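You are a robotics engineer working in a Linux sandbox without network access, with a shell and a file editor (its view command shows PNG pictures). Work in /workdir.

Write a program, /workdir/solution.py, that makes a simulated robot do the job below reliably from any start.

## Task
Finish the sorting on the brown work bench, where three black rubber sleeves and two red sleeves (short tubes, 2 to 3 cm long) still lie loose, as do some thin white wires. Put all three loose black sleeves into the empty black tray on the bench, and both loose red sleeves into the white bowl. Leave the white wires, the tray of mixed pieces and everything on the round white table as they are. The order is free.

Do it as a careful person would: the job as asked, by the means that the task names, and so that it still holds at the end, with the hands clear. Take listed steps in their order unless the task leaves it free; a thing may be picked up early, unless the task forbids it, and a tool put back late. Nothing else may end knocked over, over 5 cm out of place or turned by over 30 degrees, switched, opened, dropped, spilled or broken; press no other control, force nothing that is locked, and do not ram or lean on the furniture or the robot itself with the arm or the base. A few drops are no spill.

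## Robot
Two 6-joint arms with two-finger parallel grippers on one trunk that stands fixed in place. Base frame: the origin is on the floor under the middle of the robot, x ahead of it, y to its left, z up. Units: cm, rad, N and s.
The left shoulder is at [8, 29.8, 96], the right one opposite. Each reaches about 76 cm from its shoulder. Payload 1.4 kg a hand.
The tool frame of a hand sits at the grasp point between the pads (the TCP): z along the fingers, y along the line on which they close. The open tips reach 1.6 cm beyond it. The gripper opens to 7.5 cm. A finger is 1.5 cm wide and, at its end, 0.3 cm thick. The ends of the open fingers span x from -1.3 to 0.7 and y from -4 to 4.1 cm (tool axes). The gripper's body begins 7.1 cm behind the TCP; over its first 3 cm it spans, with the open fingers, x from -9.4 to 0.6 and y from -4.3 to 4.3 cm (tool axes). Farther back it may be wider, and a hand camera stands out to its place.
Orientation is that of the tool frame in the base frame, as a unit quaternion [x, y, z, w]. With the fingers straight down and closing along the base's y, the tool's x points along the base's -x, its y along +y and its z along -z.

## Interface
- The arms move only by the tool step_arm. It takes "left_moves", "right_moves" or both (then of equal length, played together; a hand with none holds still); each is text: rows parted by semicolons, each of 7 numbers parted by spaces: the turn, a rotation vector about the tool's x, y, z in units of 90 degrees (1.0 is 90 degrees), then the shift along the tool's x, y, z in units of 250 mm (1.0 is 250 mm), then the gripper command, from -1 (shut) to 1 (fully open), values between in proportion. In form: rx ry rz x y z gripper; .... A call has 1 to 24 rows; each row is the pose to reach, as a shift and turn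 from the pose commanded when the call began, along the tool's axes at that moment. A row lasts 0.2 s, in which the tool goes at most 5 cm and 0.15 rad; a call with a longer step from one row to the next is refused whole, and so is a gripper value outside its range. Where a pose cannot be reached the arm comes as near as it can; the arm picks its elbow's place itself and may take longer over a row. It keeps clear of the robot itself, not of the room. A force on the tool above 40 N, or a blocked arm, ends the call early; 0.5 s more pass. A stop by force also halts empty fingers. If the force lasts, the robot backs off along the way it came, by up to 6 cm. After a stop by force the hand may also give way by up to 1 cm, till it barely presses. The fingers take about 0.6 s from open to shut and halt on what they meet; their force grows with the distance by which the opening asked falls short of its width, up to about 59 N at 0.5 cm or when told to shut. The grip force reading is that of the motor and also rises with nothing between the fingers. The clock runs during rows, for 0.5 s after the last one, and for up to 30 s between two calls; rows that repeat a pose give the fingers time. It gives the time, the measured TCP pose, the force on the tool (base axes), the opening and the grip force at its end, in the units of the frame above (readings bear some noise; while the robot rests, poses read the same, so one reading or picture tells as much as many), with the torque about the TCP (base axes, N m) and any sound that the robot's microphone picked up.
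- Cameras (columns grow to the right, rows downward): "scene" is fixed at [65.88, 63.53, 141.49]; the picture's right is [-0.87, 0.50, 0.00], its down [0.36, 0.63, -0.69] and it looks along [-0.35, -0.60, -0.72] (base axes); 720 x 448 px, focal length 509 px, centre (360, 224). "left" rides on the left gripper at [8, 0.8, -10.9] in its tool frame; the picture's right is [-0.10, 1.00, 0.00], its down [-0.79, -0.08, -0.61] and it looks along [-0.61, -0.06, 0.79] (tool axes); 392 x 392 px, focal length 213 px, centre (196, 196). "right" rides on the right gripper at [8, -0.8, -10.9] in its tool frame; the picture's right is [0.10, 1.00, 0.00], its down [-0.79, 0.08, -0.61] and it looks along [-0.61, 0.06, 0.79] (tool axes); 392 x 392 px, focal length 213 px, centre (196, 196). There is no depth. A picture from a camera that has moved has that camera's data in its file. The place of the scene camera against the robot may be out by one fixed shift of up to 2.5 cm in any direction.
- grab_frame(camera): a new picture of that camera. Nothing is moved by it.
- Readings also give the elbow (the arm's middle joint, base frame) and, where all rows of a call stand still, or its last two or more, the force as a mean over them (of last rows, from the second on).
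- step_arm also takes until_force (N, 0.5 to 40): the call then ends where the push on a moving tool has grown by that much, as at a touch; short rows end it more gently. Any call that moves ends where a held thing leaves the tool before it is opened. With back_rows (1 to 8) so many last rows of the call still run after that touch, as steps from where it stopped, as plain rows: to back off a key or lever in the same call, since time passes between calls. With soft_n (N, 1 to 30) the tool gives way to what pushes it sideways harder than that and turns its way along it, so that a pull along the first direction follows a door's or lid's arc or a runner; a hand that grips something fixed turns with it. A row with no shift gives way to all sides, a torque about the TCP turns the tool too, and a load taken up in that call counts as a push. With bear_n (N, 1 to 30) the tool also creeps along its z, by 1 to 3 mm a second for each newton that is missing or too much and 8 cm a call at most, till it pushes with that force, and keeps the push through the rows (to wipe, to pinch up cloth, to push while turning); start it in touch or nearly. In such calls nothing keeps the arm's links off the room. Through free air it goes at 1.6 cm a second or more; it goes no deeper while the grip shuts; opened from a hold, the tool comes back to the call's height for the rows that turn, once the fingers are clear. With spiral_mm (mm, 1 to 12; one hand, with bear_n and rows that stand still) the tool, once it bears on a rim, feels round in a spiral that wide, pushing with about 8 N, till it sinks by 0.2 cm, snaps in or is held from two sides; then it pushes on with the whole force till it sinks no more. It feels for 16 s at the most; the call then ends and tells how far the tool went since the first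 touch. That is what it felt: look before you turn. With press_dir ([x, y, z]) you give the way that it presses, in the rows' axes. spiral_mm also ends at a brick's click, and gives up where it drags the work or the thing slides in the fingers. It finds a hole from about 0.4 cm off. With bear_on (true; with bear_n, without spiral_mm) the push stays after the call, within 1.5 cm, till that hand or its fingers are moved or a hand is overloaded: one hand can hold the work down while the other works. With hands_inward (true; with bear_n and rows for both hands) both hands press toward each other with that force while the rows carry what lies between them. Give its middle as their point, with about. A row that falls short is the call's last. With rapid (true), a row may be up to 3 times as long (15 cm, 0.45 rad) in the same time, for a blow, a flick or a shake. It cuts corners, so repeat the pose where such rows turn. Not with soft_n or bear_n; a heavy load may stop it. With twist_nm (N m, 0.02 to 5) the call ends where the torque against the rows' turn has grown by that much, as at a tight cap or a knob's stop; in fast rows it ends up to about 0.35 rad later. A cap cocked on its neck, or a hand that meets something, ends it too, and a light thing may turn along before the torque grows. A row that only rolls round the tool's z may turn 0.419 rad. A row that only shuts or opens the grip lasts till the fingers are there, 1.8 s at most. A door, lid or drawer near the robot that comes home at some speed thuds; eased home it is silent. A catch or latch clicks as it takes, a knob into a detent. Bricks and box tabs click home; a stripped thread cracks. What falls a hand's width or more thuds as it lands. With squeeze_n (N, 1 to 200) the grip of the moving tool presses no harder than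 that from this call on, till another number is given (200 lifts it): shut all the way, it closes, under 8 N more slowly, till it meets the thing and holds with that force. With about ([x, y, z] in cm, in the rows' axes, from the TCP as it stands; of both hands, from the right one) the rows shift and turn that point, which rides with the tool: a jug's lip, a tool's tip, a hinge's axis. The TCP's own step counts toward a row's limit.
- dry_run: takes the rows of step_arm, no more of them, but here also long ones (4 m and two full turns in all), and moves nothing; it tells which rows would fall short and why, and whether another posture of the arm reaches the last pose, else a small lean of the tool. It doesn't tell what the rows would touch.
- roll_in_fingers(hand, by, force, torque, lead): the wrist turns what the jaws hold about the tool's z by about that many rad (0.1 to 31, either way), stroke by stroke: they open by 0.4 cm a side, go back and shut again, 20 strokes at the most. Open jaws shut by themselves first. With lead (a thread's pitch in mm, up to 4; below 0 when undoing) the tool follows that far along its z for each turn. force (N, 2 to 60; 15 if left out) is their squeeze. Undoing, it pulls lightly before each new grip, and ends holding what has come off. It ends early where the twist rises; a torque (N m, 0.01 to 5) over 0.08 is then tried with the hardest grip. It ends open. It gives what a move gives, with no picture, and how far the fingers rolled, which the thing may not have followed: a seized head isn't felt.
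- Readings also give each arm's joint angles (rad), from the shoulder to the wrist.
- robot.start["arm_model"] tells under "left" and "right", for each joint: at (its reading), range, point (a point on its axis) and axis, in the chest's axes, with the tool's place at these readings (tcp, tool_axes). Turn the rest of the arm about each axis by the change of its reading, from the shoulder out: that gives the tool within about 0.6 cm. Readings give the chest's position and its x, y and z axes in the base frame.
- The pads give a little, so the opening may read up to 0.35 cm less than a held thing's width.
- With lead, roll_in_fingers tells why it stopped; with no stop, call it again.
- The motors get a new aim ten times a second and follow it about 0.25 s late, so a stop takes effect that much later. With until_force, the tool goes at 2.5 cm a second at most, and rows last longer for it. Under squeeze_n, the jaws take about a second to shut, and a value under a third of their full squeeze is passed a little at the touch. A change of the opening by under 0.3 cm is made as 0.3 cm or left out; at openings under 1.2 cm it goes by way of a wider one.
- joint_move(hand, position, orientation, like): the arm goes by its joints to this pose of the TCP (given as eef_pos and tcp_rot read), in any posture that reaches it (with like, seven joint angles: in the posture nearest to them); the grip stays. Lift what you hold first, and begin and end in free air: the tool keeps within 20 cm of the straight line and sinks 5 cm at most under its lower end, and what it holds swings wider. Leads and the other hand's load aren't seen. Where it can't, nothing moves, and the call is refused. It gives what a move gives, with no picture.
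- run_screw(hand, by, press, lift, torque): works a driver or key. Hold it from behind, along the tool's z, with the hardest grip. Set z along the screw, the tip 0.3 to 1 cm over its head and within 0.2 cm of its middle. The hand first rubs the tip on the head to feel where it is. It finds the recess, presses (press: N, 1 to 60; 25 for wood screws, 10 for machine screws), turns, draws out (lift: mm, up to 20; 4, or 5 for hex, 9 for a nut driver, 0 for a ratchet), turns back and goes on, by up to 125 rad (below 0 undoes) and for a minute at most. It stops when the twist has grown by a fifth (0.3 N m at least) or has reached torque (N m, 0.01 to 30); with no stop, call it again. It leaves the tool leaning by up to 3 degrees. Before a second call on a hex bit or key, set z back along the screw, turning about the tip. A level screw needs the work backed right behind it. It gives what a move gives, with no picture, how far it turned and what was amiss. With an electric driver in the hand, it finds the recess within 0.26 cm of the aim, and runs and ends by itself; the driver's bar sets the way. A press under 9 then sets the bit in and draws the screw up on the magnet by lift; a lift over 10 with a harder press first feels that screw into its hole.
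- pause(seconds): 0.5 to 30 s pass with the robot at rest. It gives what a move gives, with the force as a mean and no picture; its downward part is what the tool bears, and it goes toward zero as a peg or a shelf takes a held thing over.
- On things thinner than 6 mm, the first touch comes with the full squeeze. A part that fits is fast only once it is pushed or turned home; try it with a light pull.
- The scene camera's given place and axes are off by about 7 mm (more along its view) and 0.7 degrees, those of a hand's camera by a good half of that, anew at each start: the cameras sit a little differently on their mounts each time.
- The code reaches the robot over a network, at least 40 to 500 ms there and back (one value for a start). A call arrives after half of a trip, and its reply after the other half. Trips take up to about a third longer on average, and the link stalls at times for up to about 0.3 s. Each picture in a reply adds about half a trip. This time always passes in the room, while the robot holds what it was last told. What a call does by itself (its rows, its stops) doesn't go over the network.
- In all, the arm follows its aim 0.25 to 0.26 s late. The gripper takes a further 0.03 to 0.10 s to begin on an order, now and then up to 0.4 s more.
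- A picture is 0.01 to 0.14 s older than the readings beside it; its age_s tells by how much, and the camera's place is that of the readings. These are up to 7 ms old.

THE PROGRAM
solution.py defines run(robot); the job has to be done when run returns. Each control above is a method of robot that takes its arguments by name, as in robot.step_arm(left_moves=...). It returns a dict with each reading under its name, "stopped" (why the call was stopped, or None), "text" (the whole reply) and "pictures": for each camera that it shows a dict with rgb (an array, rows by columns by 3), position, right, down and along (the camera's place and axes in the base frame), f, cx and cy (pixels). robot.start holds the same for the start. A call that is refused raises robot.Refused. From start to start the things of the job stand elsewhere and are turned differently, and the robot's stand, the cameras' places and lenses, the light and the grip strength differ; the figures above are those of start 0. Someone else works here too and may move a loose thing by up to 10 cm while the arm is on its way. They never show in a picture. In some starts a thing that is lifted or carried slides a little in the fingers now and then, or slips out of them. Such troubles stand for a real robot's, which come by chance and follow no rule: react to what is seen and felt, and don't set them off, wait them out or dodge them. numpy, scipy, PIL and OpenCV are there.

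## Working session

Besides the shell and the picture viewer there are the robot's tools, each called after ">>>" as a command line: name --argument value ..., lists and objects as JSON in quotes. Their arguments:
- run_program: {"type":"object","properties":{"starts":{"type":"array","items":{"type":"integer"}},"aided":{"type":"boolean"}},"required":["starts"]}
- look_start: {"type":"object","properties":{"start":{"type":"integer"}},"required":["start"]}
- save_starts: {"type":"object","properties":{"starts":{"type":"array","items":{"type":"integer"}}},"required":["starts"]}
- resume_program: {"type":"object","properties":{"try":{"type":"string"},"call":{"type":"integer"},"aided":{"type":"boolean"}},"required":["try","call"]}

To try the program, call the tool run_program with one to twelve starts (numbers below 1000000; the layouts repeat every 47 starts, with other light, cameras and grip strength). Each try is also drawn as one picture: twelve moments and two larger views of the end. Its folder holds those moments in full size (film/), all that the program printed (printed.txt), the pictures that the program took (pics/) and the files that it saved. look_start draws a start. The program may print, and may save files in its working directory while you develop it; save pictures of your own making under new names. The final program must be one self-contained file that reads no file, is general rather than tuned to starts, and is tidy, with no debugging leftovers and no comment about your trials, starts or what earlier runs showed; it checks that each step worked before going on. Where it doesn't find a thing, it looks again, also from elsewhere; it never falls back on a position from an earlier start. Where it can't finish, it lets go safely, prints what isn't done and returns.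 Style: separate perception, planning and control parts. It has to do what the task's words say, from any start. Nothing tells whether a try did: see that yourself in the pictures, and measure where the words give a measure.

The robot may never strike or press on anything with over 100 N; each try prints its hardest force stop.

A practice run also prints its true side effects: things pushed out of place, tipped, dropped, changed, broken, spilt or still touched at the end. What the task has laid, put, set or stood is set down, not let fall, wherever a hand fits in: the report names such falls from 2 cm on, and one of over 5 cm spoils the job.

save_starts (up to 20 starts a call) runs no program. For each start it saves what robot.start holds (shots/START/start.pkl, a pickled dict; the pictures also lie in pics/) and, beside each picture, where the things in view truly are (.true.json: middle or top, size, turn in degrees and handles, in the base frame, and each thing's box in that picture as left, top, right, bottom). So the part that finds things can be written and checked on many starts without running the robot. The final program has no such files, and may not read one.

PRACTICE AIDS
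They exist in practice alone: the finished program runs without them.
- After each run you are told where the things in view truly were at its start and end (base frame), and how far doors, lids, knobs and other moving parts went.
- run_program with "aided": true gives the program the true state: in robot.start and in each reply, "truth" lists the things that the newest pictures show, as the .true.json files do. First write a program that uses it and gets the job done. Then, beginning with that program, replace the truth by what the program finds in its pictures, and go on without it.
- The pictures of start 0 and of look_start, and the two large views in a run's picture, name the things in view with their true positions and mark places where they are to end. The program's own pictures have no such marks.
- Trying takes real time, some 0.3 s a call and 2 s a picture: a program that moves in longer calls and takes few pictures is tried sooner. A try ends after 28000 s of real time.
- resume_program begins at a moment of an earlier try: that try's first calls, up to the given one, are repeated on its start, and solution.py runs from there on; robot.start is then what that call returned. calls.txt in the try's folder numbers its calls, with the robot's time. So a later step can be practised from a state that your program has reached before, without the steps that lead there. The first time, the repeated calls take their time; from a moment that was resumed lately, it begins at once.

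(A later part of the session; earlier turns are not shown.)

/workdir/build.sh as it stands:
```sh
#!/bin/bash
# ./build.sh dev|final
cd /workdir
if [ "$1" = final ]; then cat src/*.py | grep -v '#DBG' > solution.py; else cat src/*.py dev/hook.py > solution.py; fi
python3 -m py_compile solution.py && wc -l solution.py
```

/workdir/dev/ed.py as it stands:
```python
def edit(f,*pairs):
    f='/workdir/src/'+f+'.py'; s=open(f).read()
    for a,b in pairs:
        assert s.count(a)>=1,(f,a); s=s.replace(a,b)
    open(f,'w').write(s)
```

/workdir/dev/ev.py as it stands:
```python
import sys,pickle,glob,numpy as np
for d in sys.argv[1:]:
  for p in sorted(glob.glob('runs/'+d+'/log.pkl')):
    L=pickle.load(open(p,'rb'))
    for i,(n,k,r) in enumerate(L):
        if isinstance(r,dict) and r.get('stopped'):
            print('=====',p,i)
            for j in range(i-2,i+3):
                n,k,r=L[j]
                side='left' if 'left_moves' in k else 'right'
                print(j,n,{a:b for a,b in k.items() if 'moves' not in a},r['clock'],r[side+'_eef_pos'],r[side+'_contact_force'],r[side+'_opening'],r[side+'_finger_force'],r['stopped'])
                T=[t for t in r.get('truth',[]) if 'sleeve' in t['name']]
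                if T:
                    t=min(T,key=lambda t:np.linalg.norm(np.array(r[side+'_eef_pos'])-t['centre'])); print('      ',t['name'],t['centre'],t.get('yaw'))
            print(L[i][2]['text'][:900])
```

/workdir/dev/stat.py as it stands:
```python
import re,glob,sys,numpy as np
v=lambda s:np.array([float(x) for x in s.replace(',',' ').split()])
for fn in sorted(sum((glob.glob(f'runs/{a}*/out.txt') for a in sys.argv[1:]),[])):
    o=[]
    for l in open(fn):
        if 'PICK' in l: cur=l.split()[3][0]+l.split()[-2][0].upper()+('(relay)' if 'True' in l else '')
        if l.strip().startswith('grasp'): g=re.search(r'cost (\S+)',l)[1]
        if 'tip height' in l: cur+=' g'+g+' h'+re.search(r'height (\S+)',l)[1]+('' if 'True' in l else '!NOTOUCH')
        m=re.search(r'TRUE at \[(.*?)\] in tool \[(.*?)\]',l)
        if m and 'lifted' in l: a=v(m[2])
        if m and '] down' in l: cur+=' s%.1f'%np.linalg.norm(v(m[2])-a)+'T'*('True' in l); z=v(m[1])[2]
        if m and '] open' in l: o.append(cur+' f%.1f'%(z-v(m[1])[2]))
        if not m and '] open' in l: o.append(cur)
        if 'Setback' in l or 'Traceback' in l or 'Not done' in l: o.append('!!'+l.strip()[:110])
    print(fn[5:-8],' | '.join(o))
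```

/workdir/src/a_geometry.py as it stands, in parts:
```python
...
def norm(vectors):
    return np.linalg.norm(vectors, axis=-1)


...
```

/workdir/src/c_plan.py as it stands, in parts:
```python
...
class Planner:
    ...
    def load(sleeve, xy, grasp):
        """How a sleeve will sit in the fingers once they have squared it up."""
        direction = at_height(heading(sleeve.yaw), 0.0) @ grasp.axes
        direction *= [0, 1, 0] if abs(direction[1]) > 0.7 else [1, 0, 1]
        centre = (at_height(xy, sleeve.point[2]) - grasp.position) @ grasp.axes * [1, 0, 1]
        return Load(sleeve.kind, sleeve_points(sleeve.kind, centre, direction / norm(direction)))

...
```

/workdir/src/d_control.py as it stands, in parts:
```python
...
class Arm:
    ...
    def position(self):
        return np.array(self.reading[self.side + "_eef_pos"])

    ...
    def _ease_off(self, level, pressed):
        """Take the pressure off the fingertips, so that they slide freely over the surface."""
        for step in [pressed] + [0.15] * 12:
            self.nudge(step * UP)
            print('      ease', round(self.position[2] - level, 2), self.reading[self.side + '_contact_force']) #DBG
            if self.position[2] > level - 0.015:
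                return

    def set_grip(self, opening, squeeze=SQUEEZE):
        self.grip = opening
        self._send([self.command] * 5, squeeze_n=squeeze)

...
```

>>> run_program --starts '[154,160,159,161,164,165,166,167,168,169,170,201]' --aided true

```text
start 154: the program ran to its end; ended at 543 s after 259 calls; force stops 0; side effects: none; picture: runs/025_start154/film.png
truly, at the start (base frame, cm): black sleeve middle [50.4, -2.2, 72.6], turned -148.0 degrees; spare tray middle [80.3, -15.8, 74.7], turned 173.0 degrees; black sleeve middle [59.4, -22.9, 72.6], turned 34.0 degrees; black sleeve middle [41.6, -19.8, 72.6], turned -156.0 degrees; red sleeve middle [48.0, 18.5, 72.4], turned -51.0 degrees; cereal bowl middle [70.9, 4.8, 75.4], turned -61.0 degrees; red sleeve middle [49.5, 23.6, 72.4], turned -178.0 degrees; white wire middle [54.1, 5.5, 72.1], turned 0.0 degrees
truly, at the end (base frame, cm): black sleeve middle [78.4, -16.4, 73.0], turned 168.0 degrees; spare tray middle [80.2, -15.8, 74.7], turned 173.0 degrees; black sleeve middle [77.3, -21.2, 73.0], turned -17.0 degrees; black sleeve middle [78.1, -18.7, 73.0], turned -171.0 degrees; red sleeve middle [73.2, 5.8, 73.2], turned -44.0 degrees; cereal bowl middle [70.9, 4.8, 75.4], turned -60.0 degrees; red sleeve middle [72.0, 4.4, 73.2], turned 158.0 degrees; white wire middle [58.1, -30.0, 72.1], turned -30.0 degrees

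start 160: the program ran to its end; ended at 422 s after 252 calls; force stops 0; side effects: none; picture: runs/025_start160/film.png
truly, at the start (base frame, cm): black sleeve middle [56.0, -5.8, 72.6], turned -74.0 degrees; spare tray middle [72.2, -20.7, 74.7], turned -178.0 degrees; black sleeve middle [50.2, -16.6, 72.6], turned 139.0 degrees; black sleeve middle [45.6, -24.6, 72.6], turned -108.0 degrees; red sleeve middle [42.2, -1.5, 72.4], turned -37.0 degrees; cereal bowl middle [70.8, 3.4, 75.4], turned 138.0 degrees; red sleeve middle [42.7, 9.1, 72.4], turned 7.0 degrees; white wire middle [49.8, 0.5, 72.1], turned 0.0 degrees; white wire middle [53.8, -35.0, 72.1], turned -30.0 degrees
truly, at the end (base frame, cm): black sleeve middle [71.1, -22.9, 73.0], turned 8.0 degrees; spare tray middle [72.2, -20.7, 74.7], turned -178.0 degrees; black sleeve middle [72.1, -18.4, 73.0], turned -169.0 degrees; black sleeve middle [72.0, -21.4, 73.0], turned -166.0 degrees; red sleeve middle [72.9, 1.3, 73.5], turned -25.0 degrees; cereal bowl middle [70.8, 3.4, 75.4], turned 138.0 degrees; red sleeve middle [72.4, 2.7, 73.2], turned -22.0 degrees; white wire middle [53.8, -35.0, 72.1], turned -30.0 degrees

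start 159: the program ran to its end; ended at 458 s after 251 calls; force stops 0; side effects: none; picture: runs/025_start159/film.png
truly, at the start (base frame, cm): black sleeve middle [54.9, 16.8, 72.6], turned 13.0 degrees; spare tray middle [73.8, -3.5, 74.7], turned 4.0 degrees; black sleeve middle [38.8, -12.5, 72.6], turned 83.0 degrees; black sleeve middle [52.9, -17.1, 72.6], turned -20.0 degrees; red sleeve middle [56.5, 22.3, 72.4], turned 68.0 degrees; cereal bowl middle [69.4, 18.4, 75.4], turned 57.0 degrees; red sleeve middle [47.7, 40.4, 72.4], turned -13.0 degrees; white wire middle [44.0, 14.2, 72.1], turned 0.0 degrees; white wire middle [48.0, -21.3, 72.1], turned -30.0 degrees; white wire middle [58.0, -19.3, 72.1], turned -90.0 degrees
truly, at the end (base frame, cm): black sleeve middle [70.8, 0.1, 73.0], turned 4.0 degrees; spare tray middle [73.8, -3.5, 74.7], turned 4.0 degrees; black sleeve middle [72.2, -2.8, 73.0], turned -5.0 degrees; black sleeve middle [73.0, -5.5, 73.0], turned -3.0 degrees; red sleeve middle [77.7, 17.3, 73.2], turned -10.0 degrees; cereal bowl middle [78.6, 17.7, 75.4], turned 58.0 degrees; red sleeve middle [79.4, 17.9, 73.2], turned -10.0 degrees; white wire middle [48.0, -21.3, 72.1], turned -30.0 degrees; white wire middle [44.0, 14.2, 72.1], turned 0.0 degrees

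start 161: the program ran to its end; ended at 465 s after 261 calls; force stops 0; side effects: none; picture: runs/025_start161/film.png
truly, at the start (base frame, cm): black sleeve middle [54.5, 24.2, 72.6], turned -51.0 degrees; spare tray middle [75.1, -3.3, 74.7], turned -49.0 degrees; black sleeve middle [55.2, 13.0, 72.6], turned -114.0 degrees; black sleeve middle [51.6, -2.5, 72.6], turned 6.0 degrees; red sleeve middle [43.1, 20.9, 72.4], turned 157.0 degrees; cereal bowl middle [68.4, 33.6, 75.4], turned 55.0 degrees; red sleeve middle [53.9, 44.7, 72.4], turned 62.0 degrees; white wire middle [49.0, 19.0, 72.1], turned 0.0 degrees; white wire middle [53.0, -16.5, 72.1], turned -30.0 degrees
truly, at the end (base frame, cm): black sleeve middle [71.8, -3.8, 73.0], turned -25.0 degrees; spare tray middle [75.1, -3.3, 74.7], turned -49.0 degrees; black sleeve middle [73.3, -5.6, 73.0], turned -142.0 degrees; black sleeve middle [72.6, -1.8, 73.0], turned 46.0 degrees; red sleeve middle [68.0, 33.4, 73.2], turned -177.0 degrees; cereal bowl middle [68.4, 33.6, 75.4], turned 55.0 degrees; red sleeve middle [70.6, 33.9, 73.2], turned 8.0 degrees; white wire middle [49.0, 19.0, 72.1], turned 0.0 degrees; white wire middle [53.0, -16.5, 72.1], turned -30.0 degrees

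start 164: the program ran to its end; ended at 420 s after 254 calls; force stops 0; side effects: none; picture: runs/025_start164/film.png
truly, at the start (base frame, cm): black sleeve middle [50.5, -14.6, 72.6], turned 85.0 degrees; spare tray middle [70.9, -14.7, 74.7], turned -103.0 degrees; black sleeve middle [57.0, -12.1, 72.6], turned 80.0 degrees; black sleeve middle [48.2, -7.5, 72.6], turned -144.0 degrees; red sleeve middle [55.3, 10.4, 72.4], turned 58.0 degrees; cereal bowl middle [72.1, 4.9, 75.4], turned -86.0 degrees; red sleeve middle [53.2, 22.9, 72.4], turned -8.0 degrees; white wire middle [51.2, 5.5, 72.1], turned 0.0 degrees; white wire middle [55.2, -30.0, 72.1], turned -30.0 degrees
truly, at the end (base frame, cm): black sleeve middle [70.4, -15.0, 73.0], turned 168.0 degrees; spare tray middle [71.0, -14.7, 74.7], turned -103.0 degrees; black sleeve middle [74.9, -14.4, 73.0], turned 79.0 degrees; black sleeve middle [74.6, -17.9, 73.0], turned -98.0 degrees; red sleeve middle [73.7, 3.4, 73.2], turned -22.0 degrees; cereal bowl middle [72.1, 4.9, 75.4], turned -86.0 degrees; red sleeve middle [73.7, 4.5, 73.2], turned -23.0 degrees; white wire middle [55.2, -30.0, 72.1], turned -30.0 degrees

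start 165: the program ran to its end; ended at 431 s after 253 calls; force stops 0; side effects: none; picture: runs/025_start165/film.png
truly, at the start (base frame, cm): black sleeve middle [44.8, 2.6, 72.6], turned -54.0 degrees; spare tray middle [70.0, -4.3, 74.7], turned 70.0 degrees; black sleeve middle [48.8, -6.0, 72.6], turned 54.0 degrees; black sleeve middle [47.6, -16.8, 72.6], turned -36.0 degrees; red sleeve middle [41.7, 31.4, 72.4], turned -51.0 degrees; cereal bowl middle [72.5, 17.2, 75.4], turned -154.0 degrees; red sleeve middle [47.4, 22.8, 72.4], turned 134.0 degrees; white wire middle [44.0, 12.6, 72.1], turned 0.0 degrees; white wire middle [48.0, -22.9, 72.1], turned -30.0 degrees; white wire middle [58.0, -20.9, 72.1], turned -90.0 degrees
truly, at the end (base frame, cm): black sleeve middle [74.5, -7.7, 73.0], turned -109.0 degrees; spare tray middle [70.2, -4.3, 74.7], turned 70.0 degrees; black sleeve middle [71.2, -4.7, 73.0], turned 23.0 degrees; black sleeve middle [70.6, -0.5, 73.0], turned -17.0 degrees; red sleeve middle [74.4, 15.9, 73.2], turned 10.0 degrees; cereal bowl middle [72.5, 17.2, 75.4], turned -154.0 degrees; red sleeve middle [74.1, 17.0, 73.2], turned 171.0 degrees; white wire middle [48.0, -22.9, 72.1], turned -30.0 degrees; white wire middle [44.0, 12.6, 72.1], turned 0.0 degrees

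start 166: the program ran to its end; ended at 529 s after 253 calls; force stops 0; side effects: none; picture: runs/025_start166/film.png
truly, at the start (base frame, cm): black sleeve middle [40.6, -24.4, 72.6], turned -61.0 degrees; spare tray middle [60.9, -30.9, 74.7], turned -8.0 degrees; black sleeve middle [33.3, -28.8, 72.6], turned 17.0 degrees; black sleeve middle [43.8, -34.5, 72.6], turned 45.0 degrees; red sleeve middle [46.8, 7.3, 72.4], turned 88.0 degrees; cereal bowl middle [64.1, -8.0, 75.4], turned -11.0 degrees; red sleeve middle [51.4, 5.5, 72.4], turned 180.0 degrees; white wire middle [39.0, -13.3, 72.1], turned 0.0 degrees; white wire middle [43.0, -48.8, 72.1], turned -30.0 degrees; white wire middle [53.0, -46.8, 72.1], turned -90.0 degrees
truly, at the end (base frame, cm): black sleeve middle [59.3, -29.3, 73.0], turned -69.0 degrees; spare tray middle [60.2, -30.9, 74.7], turned -8.0 degrees; black sleeve middle [56.7, -32.7, 73.0], turned 10.0 degrees; black sleeve middle [59.8, -33.6, 73.0], turned 65.0 degrees; red sleeve middle [63.8, -8.0, 73.2], turned 21.0 degrees; cereal bowl middle [64.1, -8.0, 75.4], turned -11.0 degrees; red sleeve middle [64.9, -6.2, 73.2], turned 167.0 degrees; white wire middle [43.0, -48.8, 72.1], turned -30.0 degrees; white wire middle [39.0, -13.3, 72.1], turned 0.0 degrees; white wire middle [53.0, -46.8, 72.1], turned -90.0 degrees

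start 167: the program ran to its end; ended at 422 s after 258 calls; force stops 0; side effects: none; picture: runs/025_start167/film.png
truly, at the start (base frame, cm): black sleeve middle [38.4, 4.9, 72.6], turned 60.0 degrees; spare tray middle [64.1, -23.6, 74.7], turned 95.0 degrees; black sleeve middle [46.8, -27.4, 72.6], turned -44.0 degrees; black sleeve middle [50.6, -15.3, 72.6], turned -2.0 degrees; red sleeve middle [33.7, 8.2, 72.4], turned 1.0 degrees; cereal bowl middle [57.2, 11.8, 75.4], turned -118.0 degrees; red sleeve middle [43.3, 13.6, 72.4], turned -97.0 degrees; white wire middle [39.0, 1.9, 72.1], turned 0.0 degrees; white wire middle [43.0, -33.6, 72.1], turned -30.0 degrees
truly, at the end (base frame, cm): black sleeve middle [60.3, -21.7, 73.0], turned 23.0 degrees; spare tray middle [64.1, -23.5, 74.7], turned 95.0 degrees; black sleeve middle [61.7, -26.9, 73.0], turned -11.0 degrees; black sleeve middle [63.7, -19.9, 73.0], turned -51.0 degrees; red sleeve middle [57.4, 12.4, 73.2], turned 37.0 degrees; cereal bowl middle [57.2, 11.8, 75.4], turned -118.0 degrees; red sleeve middle [59.1, 12.8, 73.2], turned -138.0 degrees

start 168: the program ran to its end; ended at 466 s after 302 calls; force stops 1, the hardest at 40 N; side effects: none; picture: runs/025_start168/film.png
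truly, at the start (base frame, cm): black sleeve middle [49.2, -23.1, 72.6], turned 69.0 degrees; spare tray middle [64.6, -32.2, 74.7], turned 4.0 degrees; black sleeve middle [45.5, -14.8, 72.6], turned 158.0 degrees; black sleeve middle [38.0, -33.7, 72.6], turned 69.0 degrees; red sleeve middle [58.8, -0.2, 72.4], turned 26.0 degrees; cereal bowl middle [67.7, -13.2, 75.4], turned 88.0 degrees; red sleeve middle [39.7, 6.1, 72.4], turned 137.0 degrees; white wire middle [44.0, -11.8, 72.1], turned 0.0 degrees; white wire middle [48.0, -47.3, 72.1], turned -30.0 degrees
truly, at the end (base frame, cm): black sleeve middle [64.5, -34.9, 73.0], turned 96.0 degrees; spare tray middle [64.3, -32.3, 74.7], turned 4.0 degrees; black sleeve middle [61.0, -30.4, 73.0], turned 165.0 degrees; black sleeve middle [63.5, -29.7, 73.0], turned 80.0 degrees; red sleeve middle [67.4, -14.1, 73.2], turned 1.0 degrees; cereal bowl middle [67.7, -13.2, 75.4], turned 88.0 degrees; red sleeve middle [69.2, -12.6, 73.2], turned -164.0 degrees; white wire middle [48.0, -47.3, 72.1], turned -30.0 degrees; white wire middle [44.0, -11.8, 72.1], turned 0.0 degrees; white wire middle [58.0, -45.3, 72.1], turned -90.0 degrees

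start 169: the program ran to its end; ended at 402 s after 261 calls; force stops 0; side effects: none; picture: runs/025_start169/film.png
truly, at the start (base frame, cm): black sleeve middle [44.3, -5.4, 72.6], turned -37.0 degrees; spare tray middle [67.6, -27.1, 74.7], turned 176.0 degrees; black sleeve middle [43.0, -30.1, 72.6], turned 95.0 degrees; black sleeve middle [53.9, -39.8, 72.6], turned 174.0 degrees; red sleeve middle [44.9, -11.4, 72.4], turned -64.0 degrees; cereal bowl middle [66.9, -2.9, 75.4], turned -66.0 degrees; red sleeve middle [45.4, 9.8, 72.4], turned -2.0 degrees; white wire middle [53.0, -44.3, 72.1], turned -30.0 degrees; white wire middle [49.0, -8.8, 72.1], turned 0.0 degrees
truly, at the end (base frame, cm): black sleeve middle [66.6, -28.0, 73.0], turned -110.0 degrees; spare tray middle [67.3, -26.9, 74.7], turned 176.0 degrees; black sleeve middle [67.9, -23.6, 73.0], turned 115.0 degrees; black sleeve middle [64.2, -30.0, 73.0], turned 180.0 degrees; red sleeve middle [66.7, -2.6, 73.2], turned 24.0 degrees; cereal bowl middle [66.9, -2.9, 75.4], turned -66.0 degrees; red sleeve middle [69.1, -2.3, 73.2], turned 21.0 degrees; white wire middle [53.0, -44.3, 72.1], turned -30.0 degrees; white wire middle [49.0, -8.8, 72.1], turned 0.0 degrees

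start 170: the program ran to its end; ended at 521 s after 260 calls; force stops 0; side effects: none; picture: runs/025_start170/film.png
truly, at the start (base frame, cm): black sleeve middle [43.0, 16.1, 72.6], turned -163.0 degrees; spare tray middle [72.2, 8.2, 74.7], turned 151.0 degrees; black sleeve middle [42.3, 10.9, 72.6], turned 118.0 degrees; black sleeve middle [47.5, -0.3, 72.6], turned 88.0 degrees; red sleeve middle [38.7, 36.4, 72.4], turned 70.0 degrees; cereal bowl middle [58.8, 32.2, 75.4], turned -168.0 degrees; red sleeve middle [54.1, 44.0, 72.4], turned -123.0 degrees; white wire middle [44.0, 25.5, 72.1], turned 0.0 degrees; white wire middle [58.0, -8.0, 72.1], turned -90.0 degrees
truly, at the end (base frame, cm): black sleeve middle [72.7, 6.6, 73.0], turned 154.0 degrees; spare tray middle [72.3, 8.2, 74.7], turned 151.0 degrees; black sleeve middle [74.0, 10.2, 73.0], turned 166.0 degrees; black sleeve middle [70.0, 5.7, 73.0], turned 138.0 degrees; red sleeve middle [58.9, 32.3, 73.2], turned 43.0 degrees; cereal bowl middle [58.8, 32.2, 75.4], turned -168.0 degrees; red sleeve middle [60.7, 31.7, 73.2], turned -139.0 degrees; white wire middle [44.0, 25.5, 72.1], turned 0.0 degrees; white wire middle [48.0, -10.0, 72.1], turned -30.0 degrees

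start 201: the program ran to its end; ended at 478 s after 260 calls; force stops 0; side effects: none; picture: runs/025_start201/film.png
truly, at the start (base frame, cm): black sleeve middle [50.4, -2.2, 72.6], turned -148.0 degrees; spare tray middle [80.3, -15.8, 74.7], turned 173.0 degrees; black sleeve middle [59.4, -22.9, 72.6], turned 34.0 degrees; black sleeve middle [41.6, -19.8, 72.6], turned -156.0 degrees; red sleeve middle [48.0, 18.5, 72.4], turned -51.0 degrees; cereal bowl middle [70.9, 4.8, 75.4], turned -60.0 degrees; red sleeve middle [49.5, 23.6, 72.4], turned -178.0 degrees; white wire middle [54.1, 5.5, 72.1], turned 0.0 degrees; white wire middle [58.1, -30.0, 72.1], turned -30.0 degrees
truly, at the end (base frame, cm): black sleeve middle [78.2, -20.4, 73.0], turned 164.0 degrees; spare tray middle [80.3, -15.8, 74.7], turned 173.0 degrees; black sleeve middle [78.7, -16.3, 73.0], turned -7.0 degrees; black sleeve middle [78.0, -17.7, 73.0], turned -170.0 degrees; red sleeve middle [73.2, 4.4, 73.2], turned -39.0 degrees; cereal bowl middle [70.9, 4.8, 75.4], turned -60.0 degrees; red sleeve middle [72.3, 3.7, 73.2], turned 160.0 degrees; white wire middle [58.1, -30.0, 72.1], turned -30.0 degrees
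truly, parts that move: spray bottle trigger turns from 0 (shut) to 20 (open) degrees: -0 at the start, -0 to -0 on the way, -0 at the end
```

```bash
cd /workdir; python3 dev/stat.py 025; python3 dev/ev.py '025_*' | grep -v "^left\|^right\|^clock\|^chest" | cut -c1-170; grep -nE "PICK|Setback|grasp|touch|option" runs/025_start168/out.txt | tail -22 | cut -c1-170; grep -E "release|\] down" runs/025_start159/out.txt | head -8| cut -c1-150
```

```text
025_start154 rL g0.0 h0.00 s0.7 f1.0 | rL g0.1 h0.10 s0.6 f1.7 | bR g0.1 h0.22 s1.1 f2.7 | bR g0.1 h-0.05 s1.1 f3.2 | bR g0.2 h-0.17 s0.9 f3.4
025_start159 rL g0.0 h0.36 s0.5 f3.4 | bR g0.1 h0.12 s0.6 f2.1 | bR g0.1 h0.30 s0.5 f3.2 | bL g0.1 h0.19 s0.5 f2.7 | rL g0.0 h0.24 s0.7 f3.9
025_start160 bR g0.1 h0.18 s0.6 f0.9 | bR g0.0 h-0.05 s0.6 f0.9 | bR g0.8 h-0.04 s0.8 f1.4 | rL g0.0 h0.16 s1.0 f2.0 | rL g0.0 h0.04 s0.8 f2.5
025_start161 rL g0.1 h0.41 s0.6 f0.6 | rL g0.1 h-0.08 s0.8 f0.9 | bR g0.2 h0.25 s0.9 f2.1 | bR g1.4 h0.06 s0.7 f2.4 | bL g0.0 h0.06 s0.6 f3.7
025_start164 bR g0.1 h0.38 s0.5 f0.8 | bR g0.1 h0.11 s0.2 f0.9 | bR g0.4 h-0.01 s0.2 f0.6 | rL g0.1 h0.20 s0.5 f2.2 | rL g0.2 h0.02 s0.7 f1.7
025_start165 bR g0.0 h0.22 s0.3 f0.8 | bR g0.1 h0.08 s0.4 f0.8 | bR g0.1 h0.02 s0.3 f0.7 | rL g0.0 h0.14 s0.5 f1.8 | rL g0.1 h0.12 s0.4 f2.1
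025_start166 bR g0.1 h0.16 s0.3 f0.2 | bR g0.1 h0.13 s0.3 f0.4 | bR g0.1 h0.07 s0.3 f0.1 | rR g0.4 h0.15 s0.5 f0.5 | rR g0.7 h0.08 s0.4 f0.8
025_start167 bR g0.3 h0.18 s0.6 f0.2 | bR g0.1 h-0.10 s0.4 f0.5 | bR g0.4 h0.07 s0.5 f0.4 | rR g0.0 h0.21 s0.6 f0.6 | rR g0.4 h0.12 s0.5 f0.4
025_start168 bR g0.1 h0.08 s0.5 f0.5 | !!Setback: stopped in row 2 (right hand): the force on the tool passed its limit at 40 N (the readings are from  | !!Setback (none): lay aside | bR g0.4 h-0.04 s0.4 f0.2 | rR g0.0 h0.19 s0.8 f0.7 | bR g0.0 h0.10 s0.6 f0.0 | bR g2.1 h0.05 s0.5 f0.3 | rR g0.7 h-0.12 s0.2 f0.6
025_start169 bR g0.1 h0.24 s0.7 f0.4 | bR g0.1 h0.12 s1.8 f0.4 | bR g0.1 h0.15 s0.6 f0.6 | rR g0.4 h0.19 s1.0 f1.0 | rR g0.5 h0.08 s0.8 f0.5
025_start170 rL g0.1 h0.43 s0.2 f0.2 | bL g0.1 h0.24 s0.5 f1.0 | bL g0.1 h0.22 s0.6 f0.9 | bL g0.1 h0.22 s0.5 f0.8 | rL g0.2 h0.01 s0.4 f0.2
025_start201 rL g0.0 h0.04 s0.7 f1.6 | rL g0.1 h0.10 s0.7 f1.3 | bR g0.1 h-0.07 s1.0 f3.3 | bR g0.2 h-0.09 s1.2 f3.3 | bR g0.1 h0.03 s1.4 f3.3
===== runs/025_start168/log.pkl 96
94 step_arm {} 154.5 [49.33, -22.53, 73.95] [-2.1, -1.3, 1.8] 2.98 0.6 None
       black sleeve [49.2, -23.1, 72.6] 69.0
95 step_arm {'squeeze_n': 6} 157.4 [49.05, -22.47, 73.93] [-3.4, -0.2, 2.8] 0.9 6.7 None
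       black sleeve [49.1, -22.7, 72.7] 79.0
96 step_arm {'squeeze_n': 16} 158.2 [49.31, -22.5, 74.12] [2.0, 0.6, 0.8] 0.82 18.5 stopped in row 2 (right hand): the force on the tool passed its limit at 40 N (the rea
       black sleeve [49.3, -22.8, 72.8] 79.0
97 step_arm {} 159.2 [49.31, -22.5, 74.12] [1.5, -0.3, -0.5] 0.77 16.8 None
       black sleeve [49.3, -22.8, 72.8] 79.0
98 step_arm {} 161.5 [48.91, -22.53, 82.59] [-0.1, -0.2, -2.8] 0.77 16.4 None
       black sleeve [48.9, -22.8, 81.2] 79.0
stops so far: 1, the hardest at 40 N
stopped in row 2 (
133:    option move right red [58.83 -0.08] 3.7
134:[155 t239] PICK black [40.55 -1.91] right False
135:   grasp right [40.55 -1.91] cost 0.5 z [ 0.  0. -1.] y [-0.85 -0.53  0.  ] 2.9 ERR [0.05 0.09] yaw 4
138:   grasp right [40.44 -1.84] cost 0.1 z [ 0.  0. -1.] y [-0.87 -0.5   0.  ] 2.9 ERR [-0.06  0.16] yaw 2
141:   grasp right [40.44 -1.84] cost 0.0 z [ 0.  0. -1.] y [-0.88 -0.48  0.  ] 2.9 ERR [-0.06  0.16] yaw 1
150:   touch right True tip height 0.10 off [-0.01 -0.02] r 44
167:    option move left black [ 45.51 -14.71] 8.1
168:    option move right black [ 45.51 -14.71] 3.2
169:    option move left red [58.81 -0.09] 10.2
170:    option move right red [58.81 -0.09] 4.4
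171:[195 t300] PICK black [ 45.51 -14.71] right False
172:   grasp right [ 45.51 -14.71] cost 2.6 z [ 0.36 -0.2  -0.91] y [0.48 0.87 0.  ] 2.9 ERR [0.01 0.09] yaw 3
175:   grasp right [ 45.5 -14.6] cost 2.1 z [ 0.35 -0.21 -0.91] y [0.53 0.85 0.  ] 2.9 ERR [0.  0.2] yaw 0
178:   grasp right [ 45.34 -14.63] cost 2.1 z [ 0.35 -0.21 -0.91] y [0.53 0.85 0.  ] 2.9 ERR [-0.16  0.17] yaw 0
188:   touch right True tip height 0.05 off [ 0.33 -0.06] r 42
205:    option move left red [58.84 -0.08] 9.9
206:    option move right red [58.84 -0.08] 3.7
207:[236 t363] PICK red [58.84 -0.08] right False
208:   grasp right [58.84 -0.08] cost 0.9 z [ 0.48  0.23 -0.85] y [-0.43  0.9   0.  ] 2.5 ERR [0.04 0.12] yaw -1
211:   grasp right [58.65 -0.07] cost 0.7 z [ 0.45  0.28 -0.85] y [-0.54  0.84  0.  ] 2.5 ERR [-0.15  0.13] yaw 6
214:   grasp right [58.62 -0.43] cost 0.7 z [ 0.45  0.28 -0.85] y [-0.54  0.84  0.  ] 2.5 ERR [-0.18 -0.23] yaw 6
225:   touch right True tip height -0.12 off [0.3  0.15] r 60
   release [75.56 17.93 77.43] cost 13.5 z [ 0.81 -0.14 -0.57] x [-0.57  0.1  -0.82] ERR [-0.18 -0.16] yaw -64
   release [75.52 17.49 77.43] cost 13.2 z [ 0.81 -0.15 -0.57] x [-0.56  0.1  -0.82] ERR [-0.22 -0.15] yaw -50
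   [68 t132] down [-0.06  0.05 -0.5 ] TRUE at [76.7, 17.5, 76.6] in tool [-0.43  0.18  1.19]
   release [71.18 -5.65 75.72] cost 5.6 z [ 0.77  0.29 -0.57] x [-0.61  0.05 -0.79] ERR [-0.05  0.08] yaw -0
   release [71.17 -5.64 75.72] cost 5.3 z [ 0.77  0.29 -0.57] x [-0.61  0.05 -0.79] ERR [-0.05  0.08] yaw -1
   [111 t213] down [-0.13  0.04 -0.52] TRUE at [71.9, -5.4, 75.1] in tool [-0.44  0.01  0.78]
   release [70.13 -2.93 76.02] cost 6.9 z [ 0.75  0.32 -0.57] x [-0.61  0.02 -0.79] ERR [-0.06  0.11] yaw -2
   release [70.12 -2.96 76.1 ] cost 6.6 z [ 0.75  0.32 -0.57] x [-0.61  0.02 -0.79] ERR [-0.06  0.11] yaw -1
```

```bash
cd /workdir && python3 - <<'E'
import sys; sys.path.insert(0,'dev')
from ed import edit
edit('d_control',
('''    def pinch(self, width):
''','''    def _shut(self, squeeze):
        """A jolt as the fingers meet a thing is no failure: the opening tells the outcome."""
        with contextlib.suppress(Setback):
            self.set_grip(0, squeeze)

    def pinch(self, width):
'''),
('''        with contextlib.suppress(Setback):
            self.set_grip(0, self.FIRST_SQUEEZE)
        for _ in range(4):
''','''        for _ in range(4):
            self._shut(self.FIRST_SQUEEZE)
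'''),
('''                self.set_grip(0)
                return
            self._ease_off(self.position[2] + 0.08, 0.15)
            self.set_grip(0, self.FIRST_SQUEEZE)
''','''                self._shut(self.SQUEEZE)
                return
            self._ease_off(self.position[2] + 0.08, 0.15)
'''))
E
./build.sh dev; grep -E "\] grip|lifted|\] down|\] open|release" runs/025_start169/out.txt | sed -n 7,12p | cut -c1-150; python3 - <<'E'
import pickle,glob,numpy as np
from scipy.spatial.transform import Rotation as R
# drift of a held sleeve in the motor-read tool frame, call by call
for p in sorted(glob.glob('/workdir/runs/02[25]*/log.pkl')):
    L=pickle.load(open(p,'rb')); prev=None; out=[]
    for i,(n,k,r) in enumerate(L):
        if n!='step_arm': continue
        s='left' if 'left_moves' in k else 'right'; T=[t for t in r['truth'] if 'sleeve' in t['name']]
        if not T or not(.4<r[s+'_opening']<1.2): prev=None; continue
        q=np.array(r[s+'_eef_pos']); t=min(T,key=lambda t:np.linalg.norm(q-t['centre']))
        v=R.from_quat(r[s+'_tcp_rot']).inv().apply(t['centre']-q)
        if np.linalg.norm(v)>3.5: continue
        if prev is not None and np.linalg.norm(v-prev)>0.9: out.append((i,prev.round(1),v.round(1)))
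        prev=v
    if out: print(p[14:-8],out[:3])
E
```

```text
1653 solution.py
   [96 t156] grip 0.7 32.6 TRUE at [53.9, -40.0, 72.6] in tool [0.25 0.23 1.05]
   [97 t158] lifted 0.7 TRUE at [53.1, -39.8, 81.8] in tool [1.42 0.52 2.04] [-0.15  0.    1.03]
   release [ 63.57 -29.83  74.35] cost 0.5 z [ 0.34  0.   -0.94] x [-0.94 -0.   -0.34] ERR [ 0.55 -0.5 ] yaw -0
   release [ 63.53 -29.75  74.35] cost 0.3 z [ 0.34  0.   -0.94] x [-0.94 -0.   -0.34] ERR [ 0.52 -0.43] yaw -0
   [109 t173] down [ 0.22  0.02 -0.12] TRUE at [63.9, -29.5, 73.4] in tool [0.15 0.23 0.82]
   [110 t174] open TRUE at [64.2, -30.0, 73.0] in tool [-0.14 -0.25  1.15]
022_start147 [(93, array([-0.6, -0.5,  1.1]), array([ 0. , -1. ,  1.6])), (131, array([-0.6, -0.7,  1.1]), array([ 0.4, -0.7,  1.5])), (175, array([-0.9,  0.3,  1.7]), array([-1.4,  0.2,  0.3]))]
022_start149 [(56, array([-0.6, -1.2,  1.4]), array([ 0.4, -0.7,  1.7])), (212, array([ 0.5, -0.5,  0.6]), array([1. , 1.4, 1.8])), (213, array([1. , 1.4, 1.8]), array([0.5, 0.4, 1.1]))]
022_start151 [(187, array([0.7, 1. , 1.4]), array([1.5, 0.3, 1.5])), (229, array([1. , 0.2, 2.4]), array([1.7, 0.7, 1.9]))]
022_start153 [(135, array([ 1.9, -0.6,  1.4]), array([2.3, 0.5, 1.8])), (177, array([1. , 0.6, 1.7]), array([ 2.3, -1.1,  1.7]))]
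022_start157 [(54, array([-0.8, -0.5,  1.3]), array([ 0.9, -0.5,  1.6])), (132, array([ 0.5, -0.4,  1.8]), array([ 2.1, -0.9,  2.3])), (133, array([ 2.1, -0.9,  2.3]), array([ 0.9, -0.6,  1.9]))]
022_start162 [(58, array([ 0.5, -0.1,  1.3]), array([2.4, 1.4, 1.9])), (59, array([2.4, 1.4, 1.9]), array([1.4, 0.7, 1.4])), (64, array([1.4, 0.7, 1.4]), array([ 0.1, -0.2,  1.3]))]
025_start154 [(62, array([-0.1,  0.2,  1.4]), array([2.3, 0.7, 2.1])), (101, array([0.2, 0.3, 1.4]), array([1.7, 0.7, 1.7])), (142, array([ 0.3, -0.6,  1.1]), array([1.9, 0.1, 1.6]))]
025_start160 [(97, array([-0.2,  0.1,  1.1]), array([-0.3,  0.2,  0.2])), (137, array([-0.4, -0.4,  1.1]), array([-0.5,  0.2,  0.4])), (177, array([-0.5,  0.8,  1.6]), array([2.1, 0.3, 2. ]))]
025_start161 [(102, array([ 0.4, -0.3,  1.3]), array([0.8, 0.4, 1.8])), (142, array([ 0.5, -0.7,  1.5]), array([1.4, 0.1, 1.6])), (228, array([0.7, 0. , 1.3]), array([1.8, 1.1, 1.7]))]
025_start164 [(218, array([-0.1,  0.3,  1.7]), array([0.8, 0.6, 1.8]))]
025_start167 [(60, array([ 1.5, -1. ,  1.4]), array([ 1.2, -0. ,  1.3])), (180, array([-0.8, -1.5,  1.6]), array([ 1.3, -0.9,  1.8]))]
025_start168 [(139, array([-1.5, -0.6,  1.9]), array([ 1.6, -0.3,  1.5])), (178, array([1.5, 0.3, 1.4]), array([-0.1,  0.5,  1.5])), (219, array([-0.4, -0.7,  1.8]), array([ 0.5, -0.1,  1.6]))]
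025_start169 [(97, array([0.6, 0.3, 1. ]), array([1.8, 0.6, 2. ])), (98, array([1.8, 0.6, 2. ]), array([ 1.3, -0.3,  1.4])), (146, array([ 0.1, -0. ,  1.3]), array([-0.3, -1.1,  1.7]))]
025_start170 [(97, array([-0.4,  0.3,  1.3]), array([0.5, 0.4, 1.5]))]
025_start201 [(60, array([0. , 0.3, 1.3]), array([1.5, 0.7, 1.9])), (101, array([0.3, 0.2, 1.4]), array([1.8, 0.6, 1.8])), (143, array([ 0.1, -0.5,  1.1]), array([1.7, 0.1, 1.8]))]
```

```bash
cd /workdir && ./build.sh final && wc -l solution.py && awk 'length>100' solution.py | head; grep -n -i "DBG\|truth\|open(" solution.py | head; python3 -m pyflakes solution.py 2>&1 | head; ls runs | tail -3
```

```text
1601 solution.py
1601 solution.py
python3.13: No module named pyflakes
025_start169
025_start170
025_start201
```

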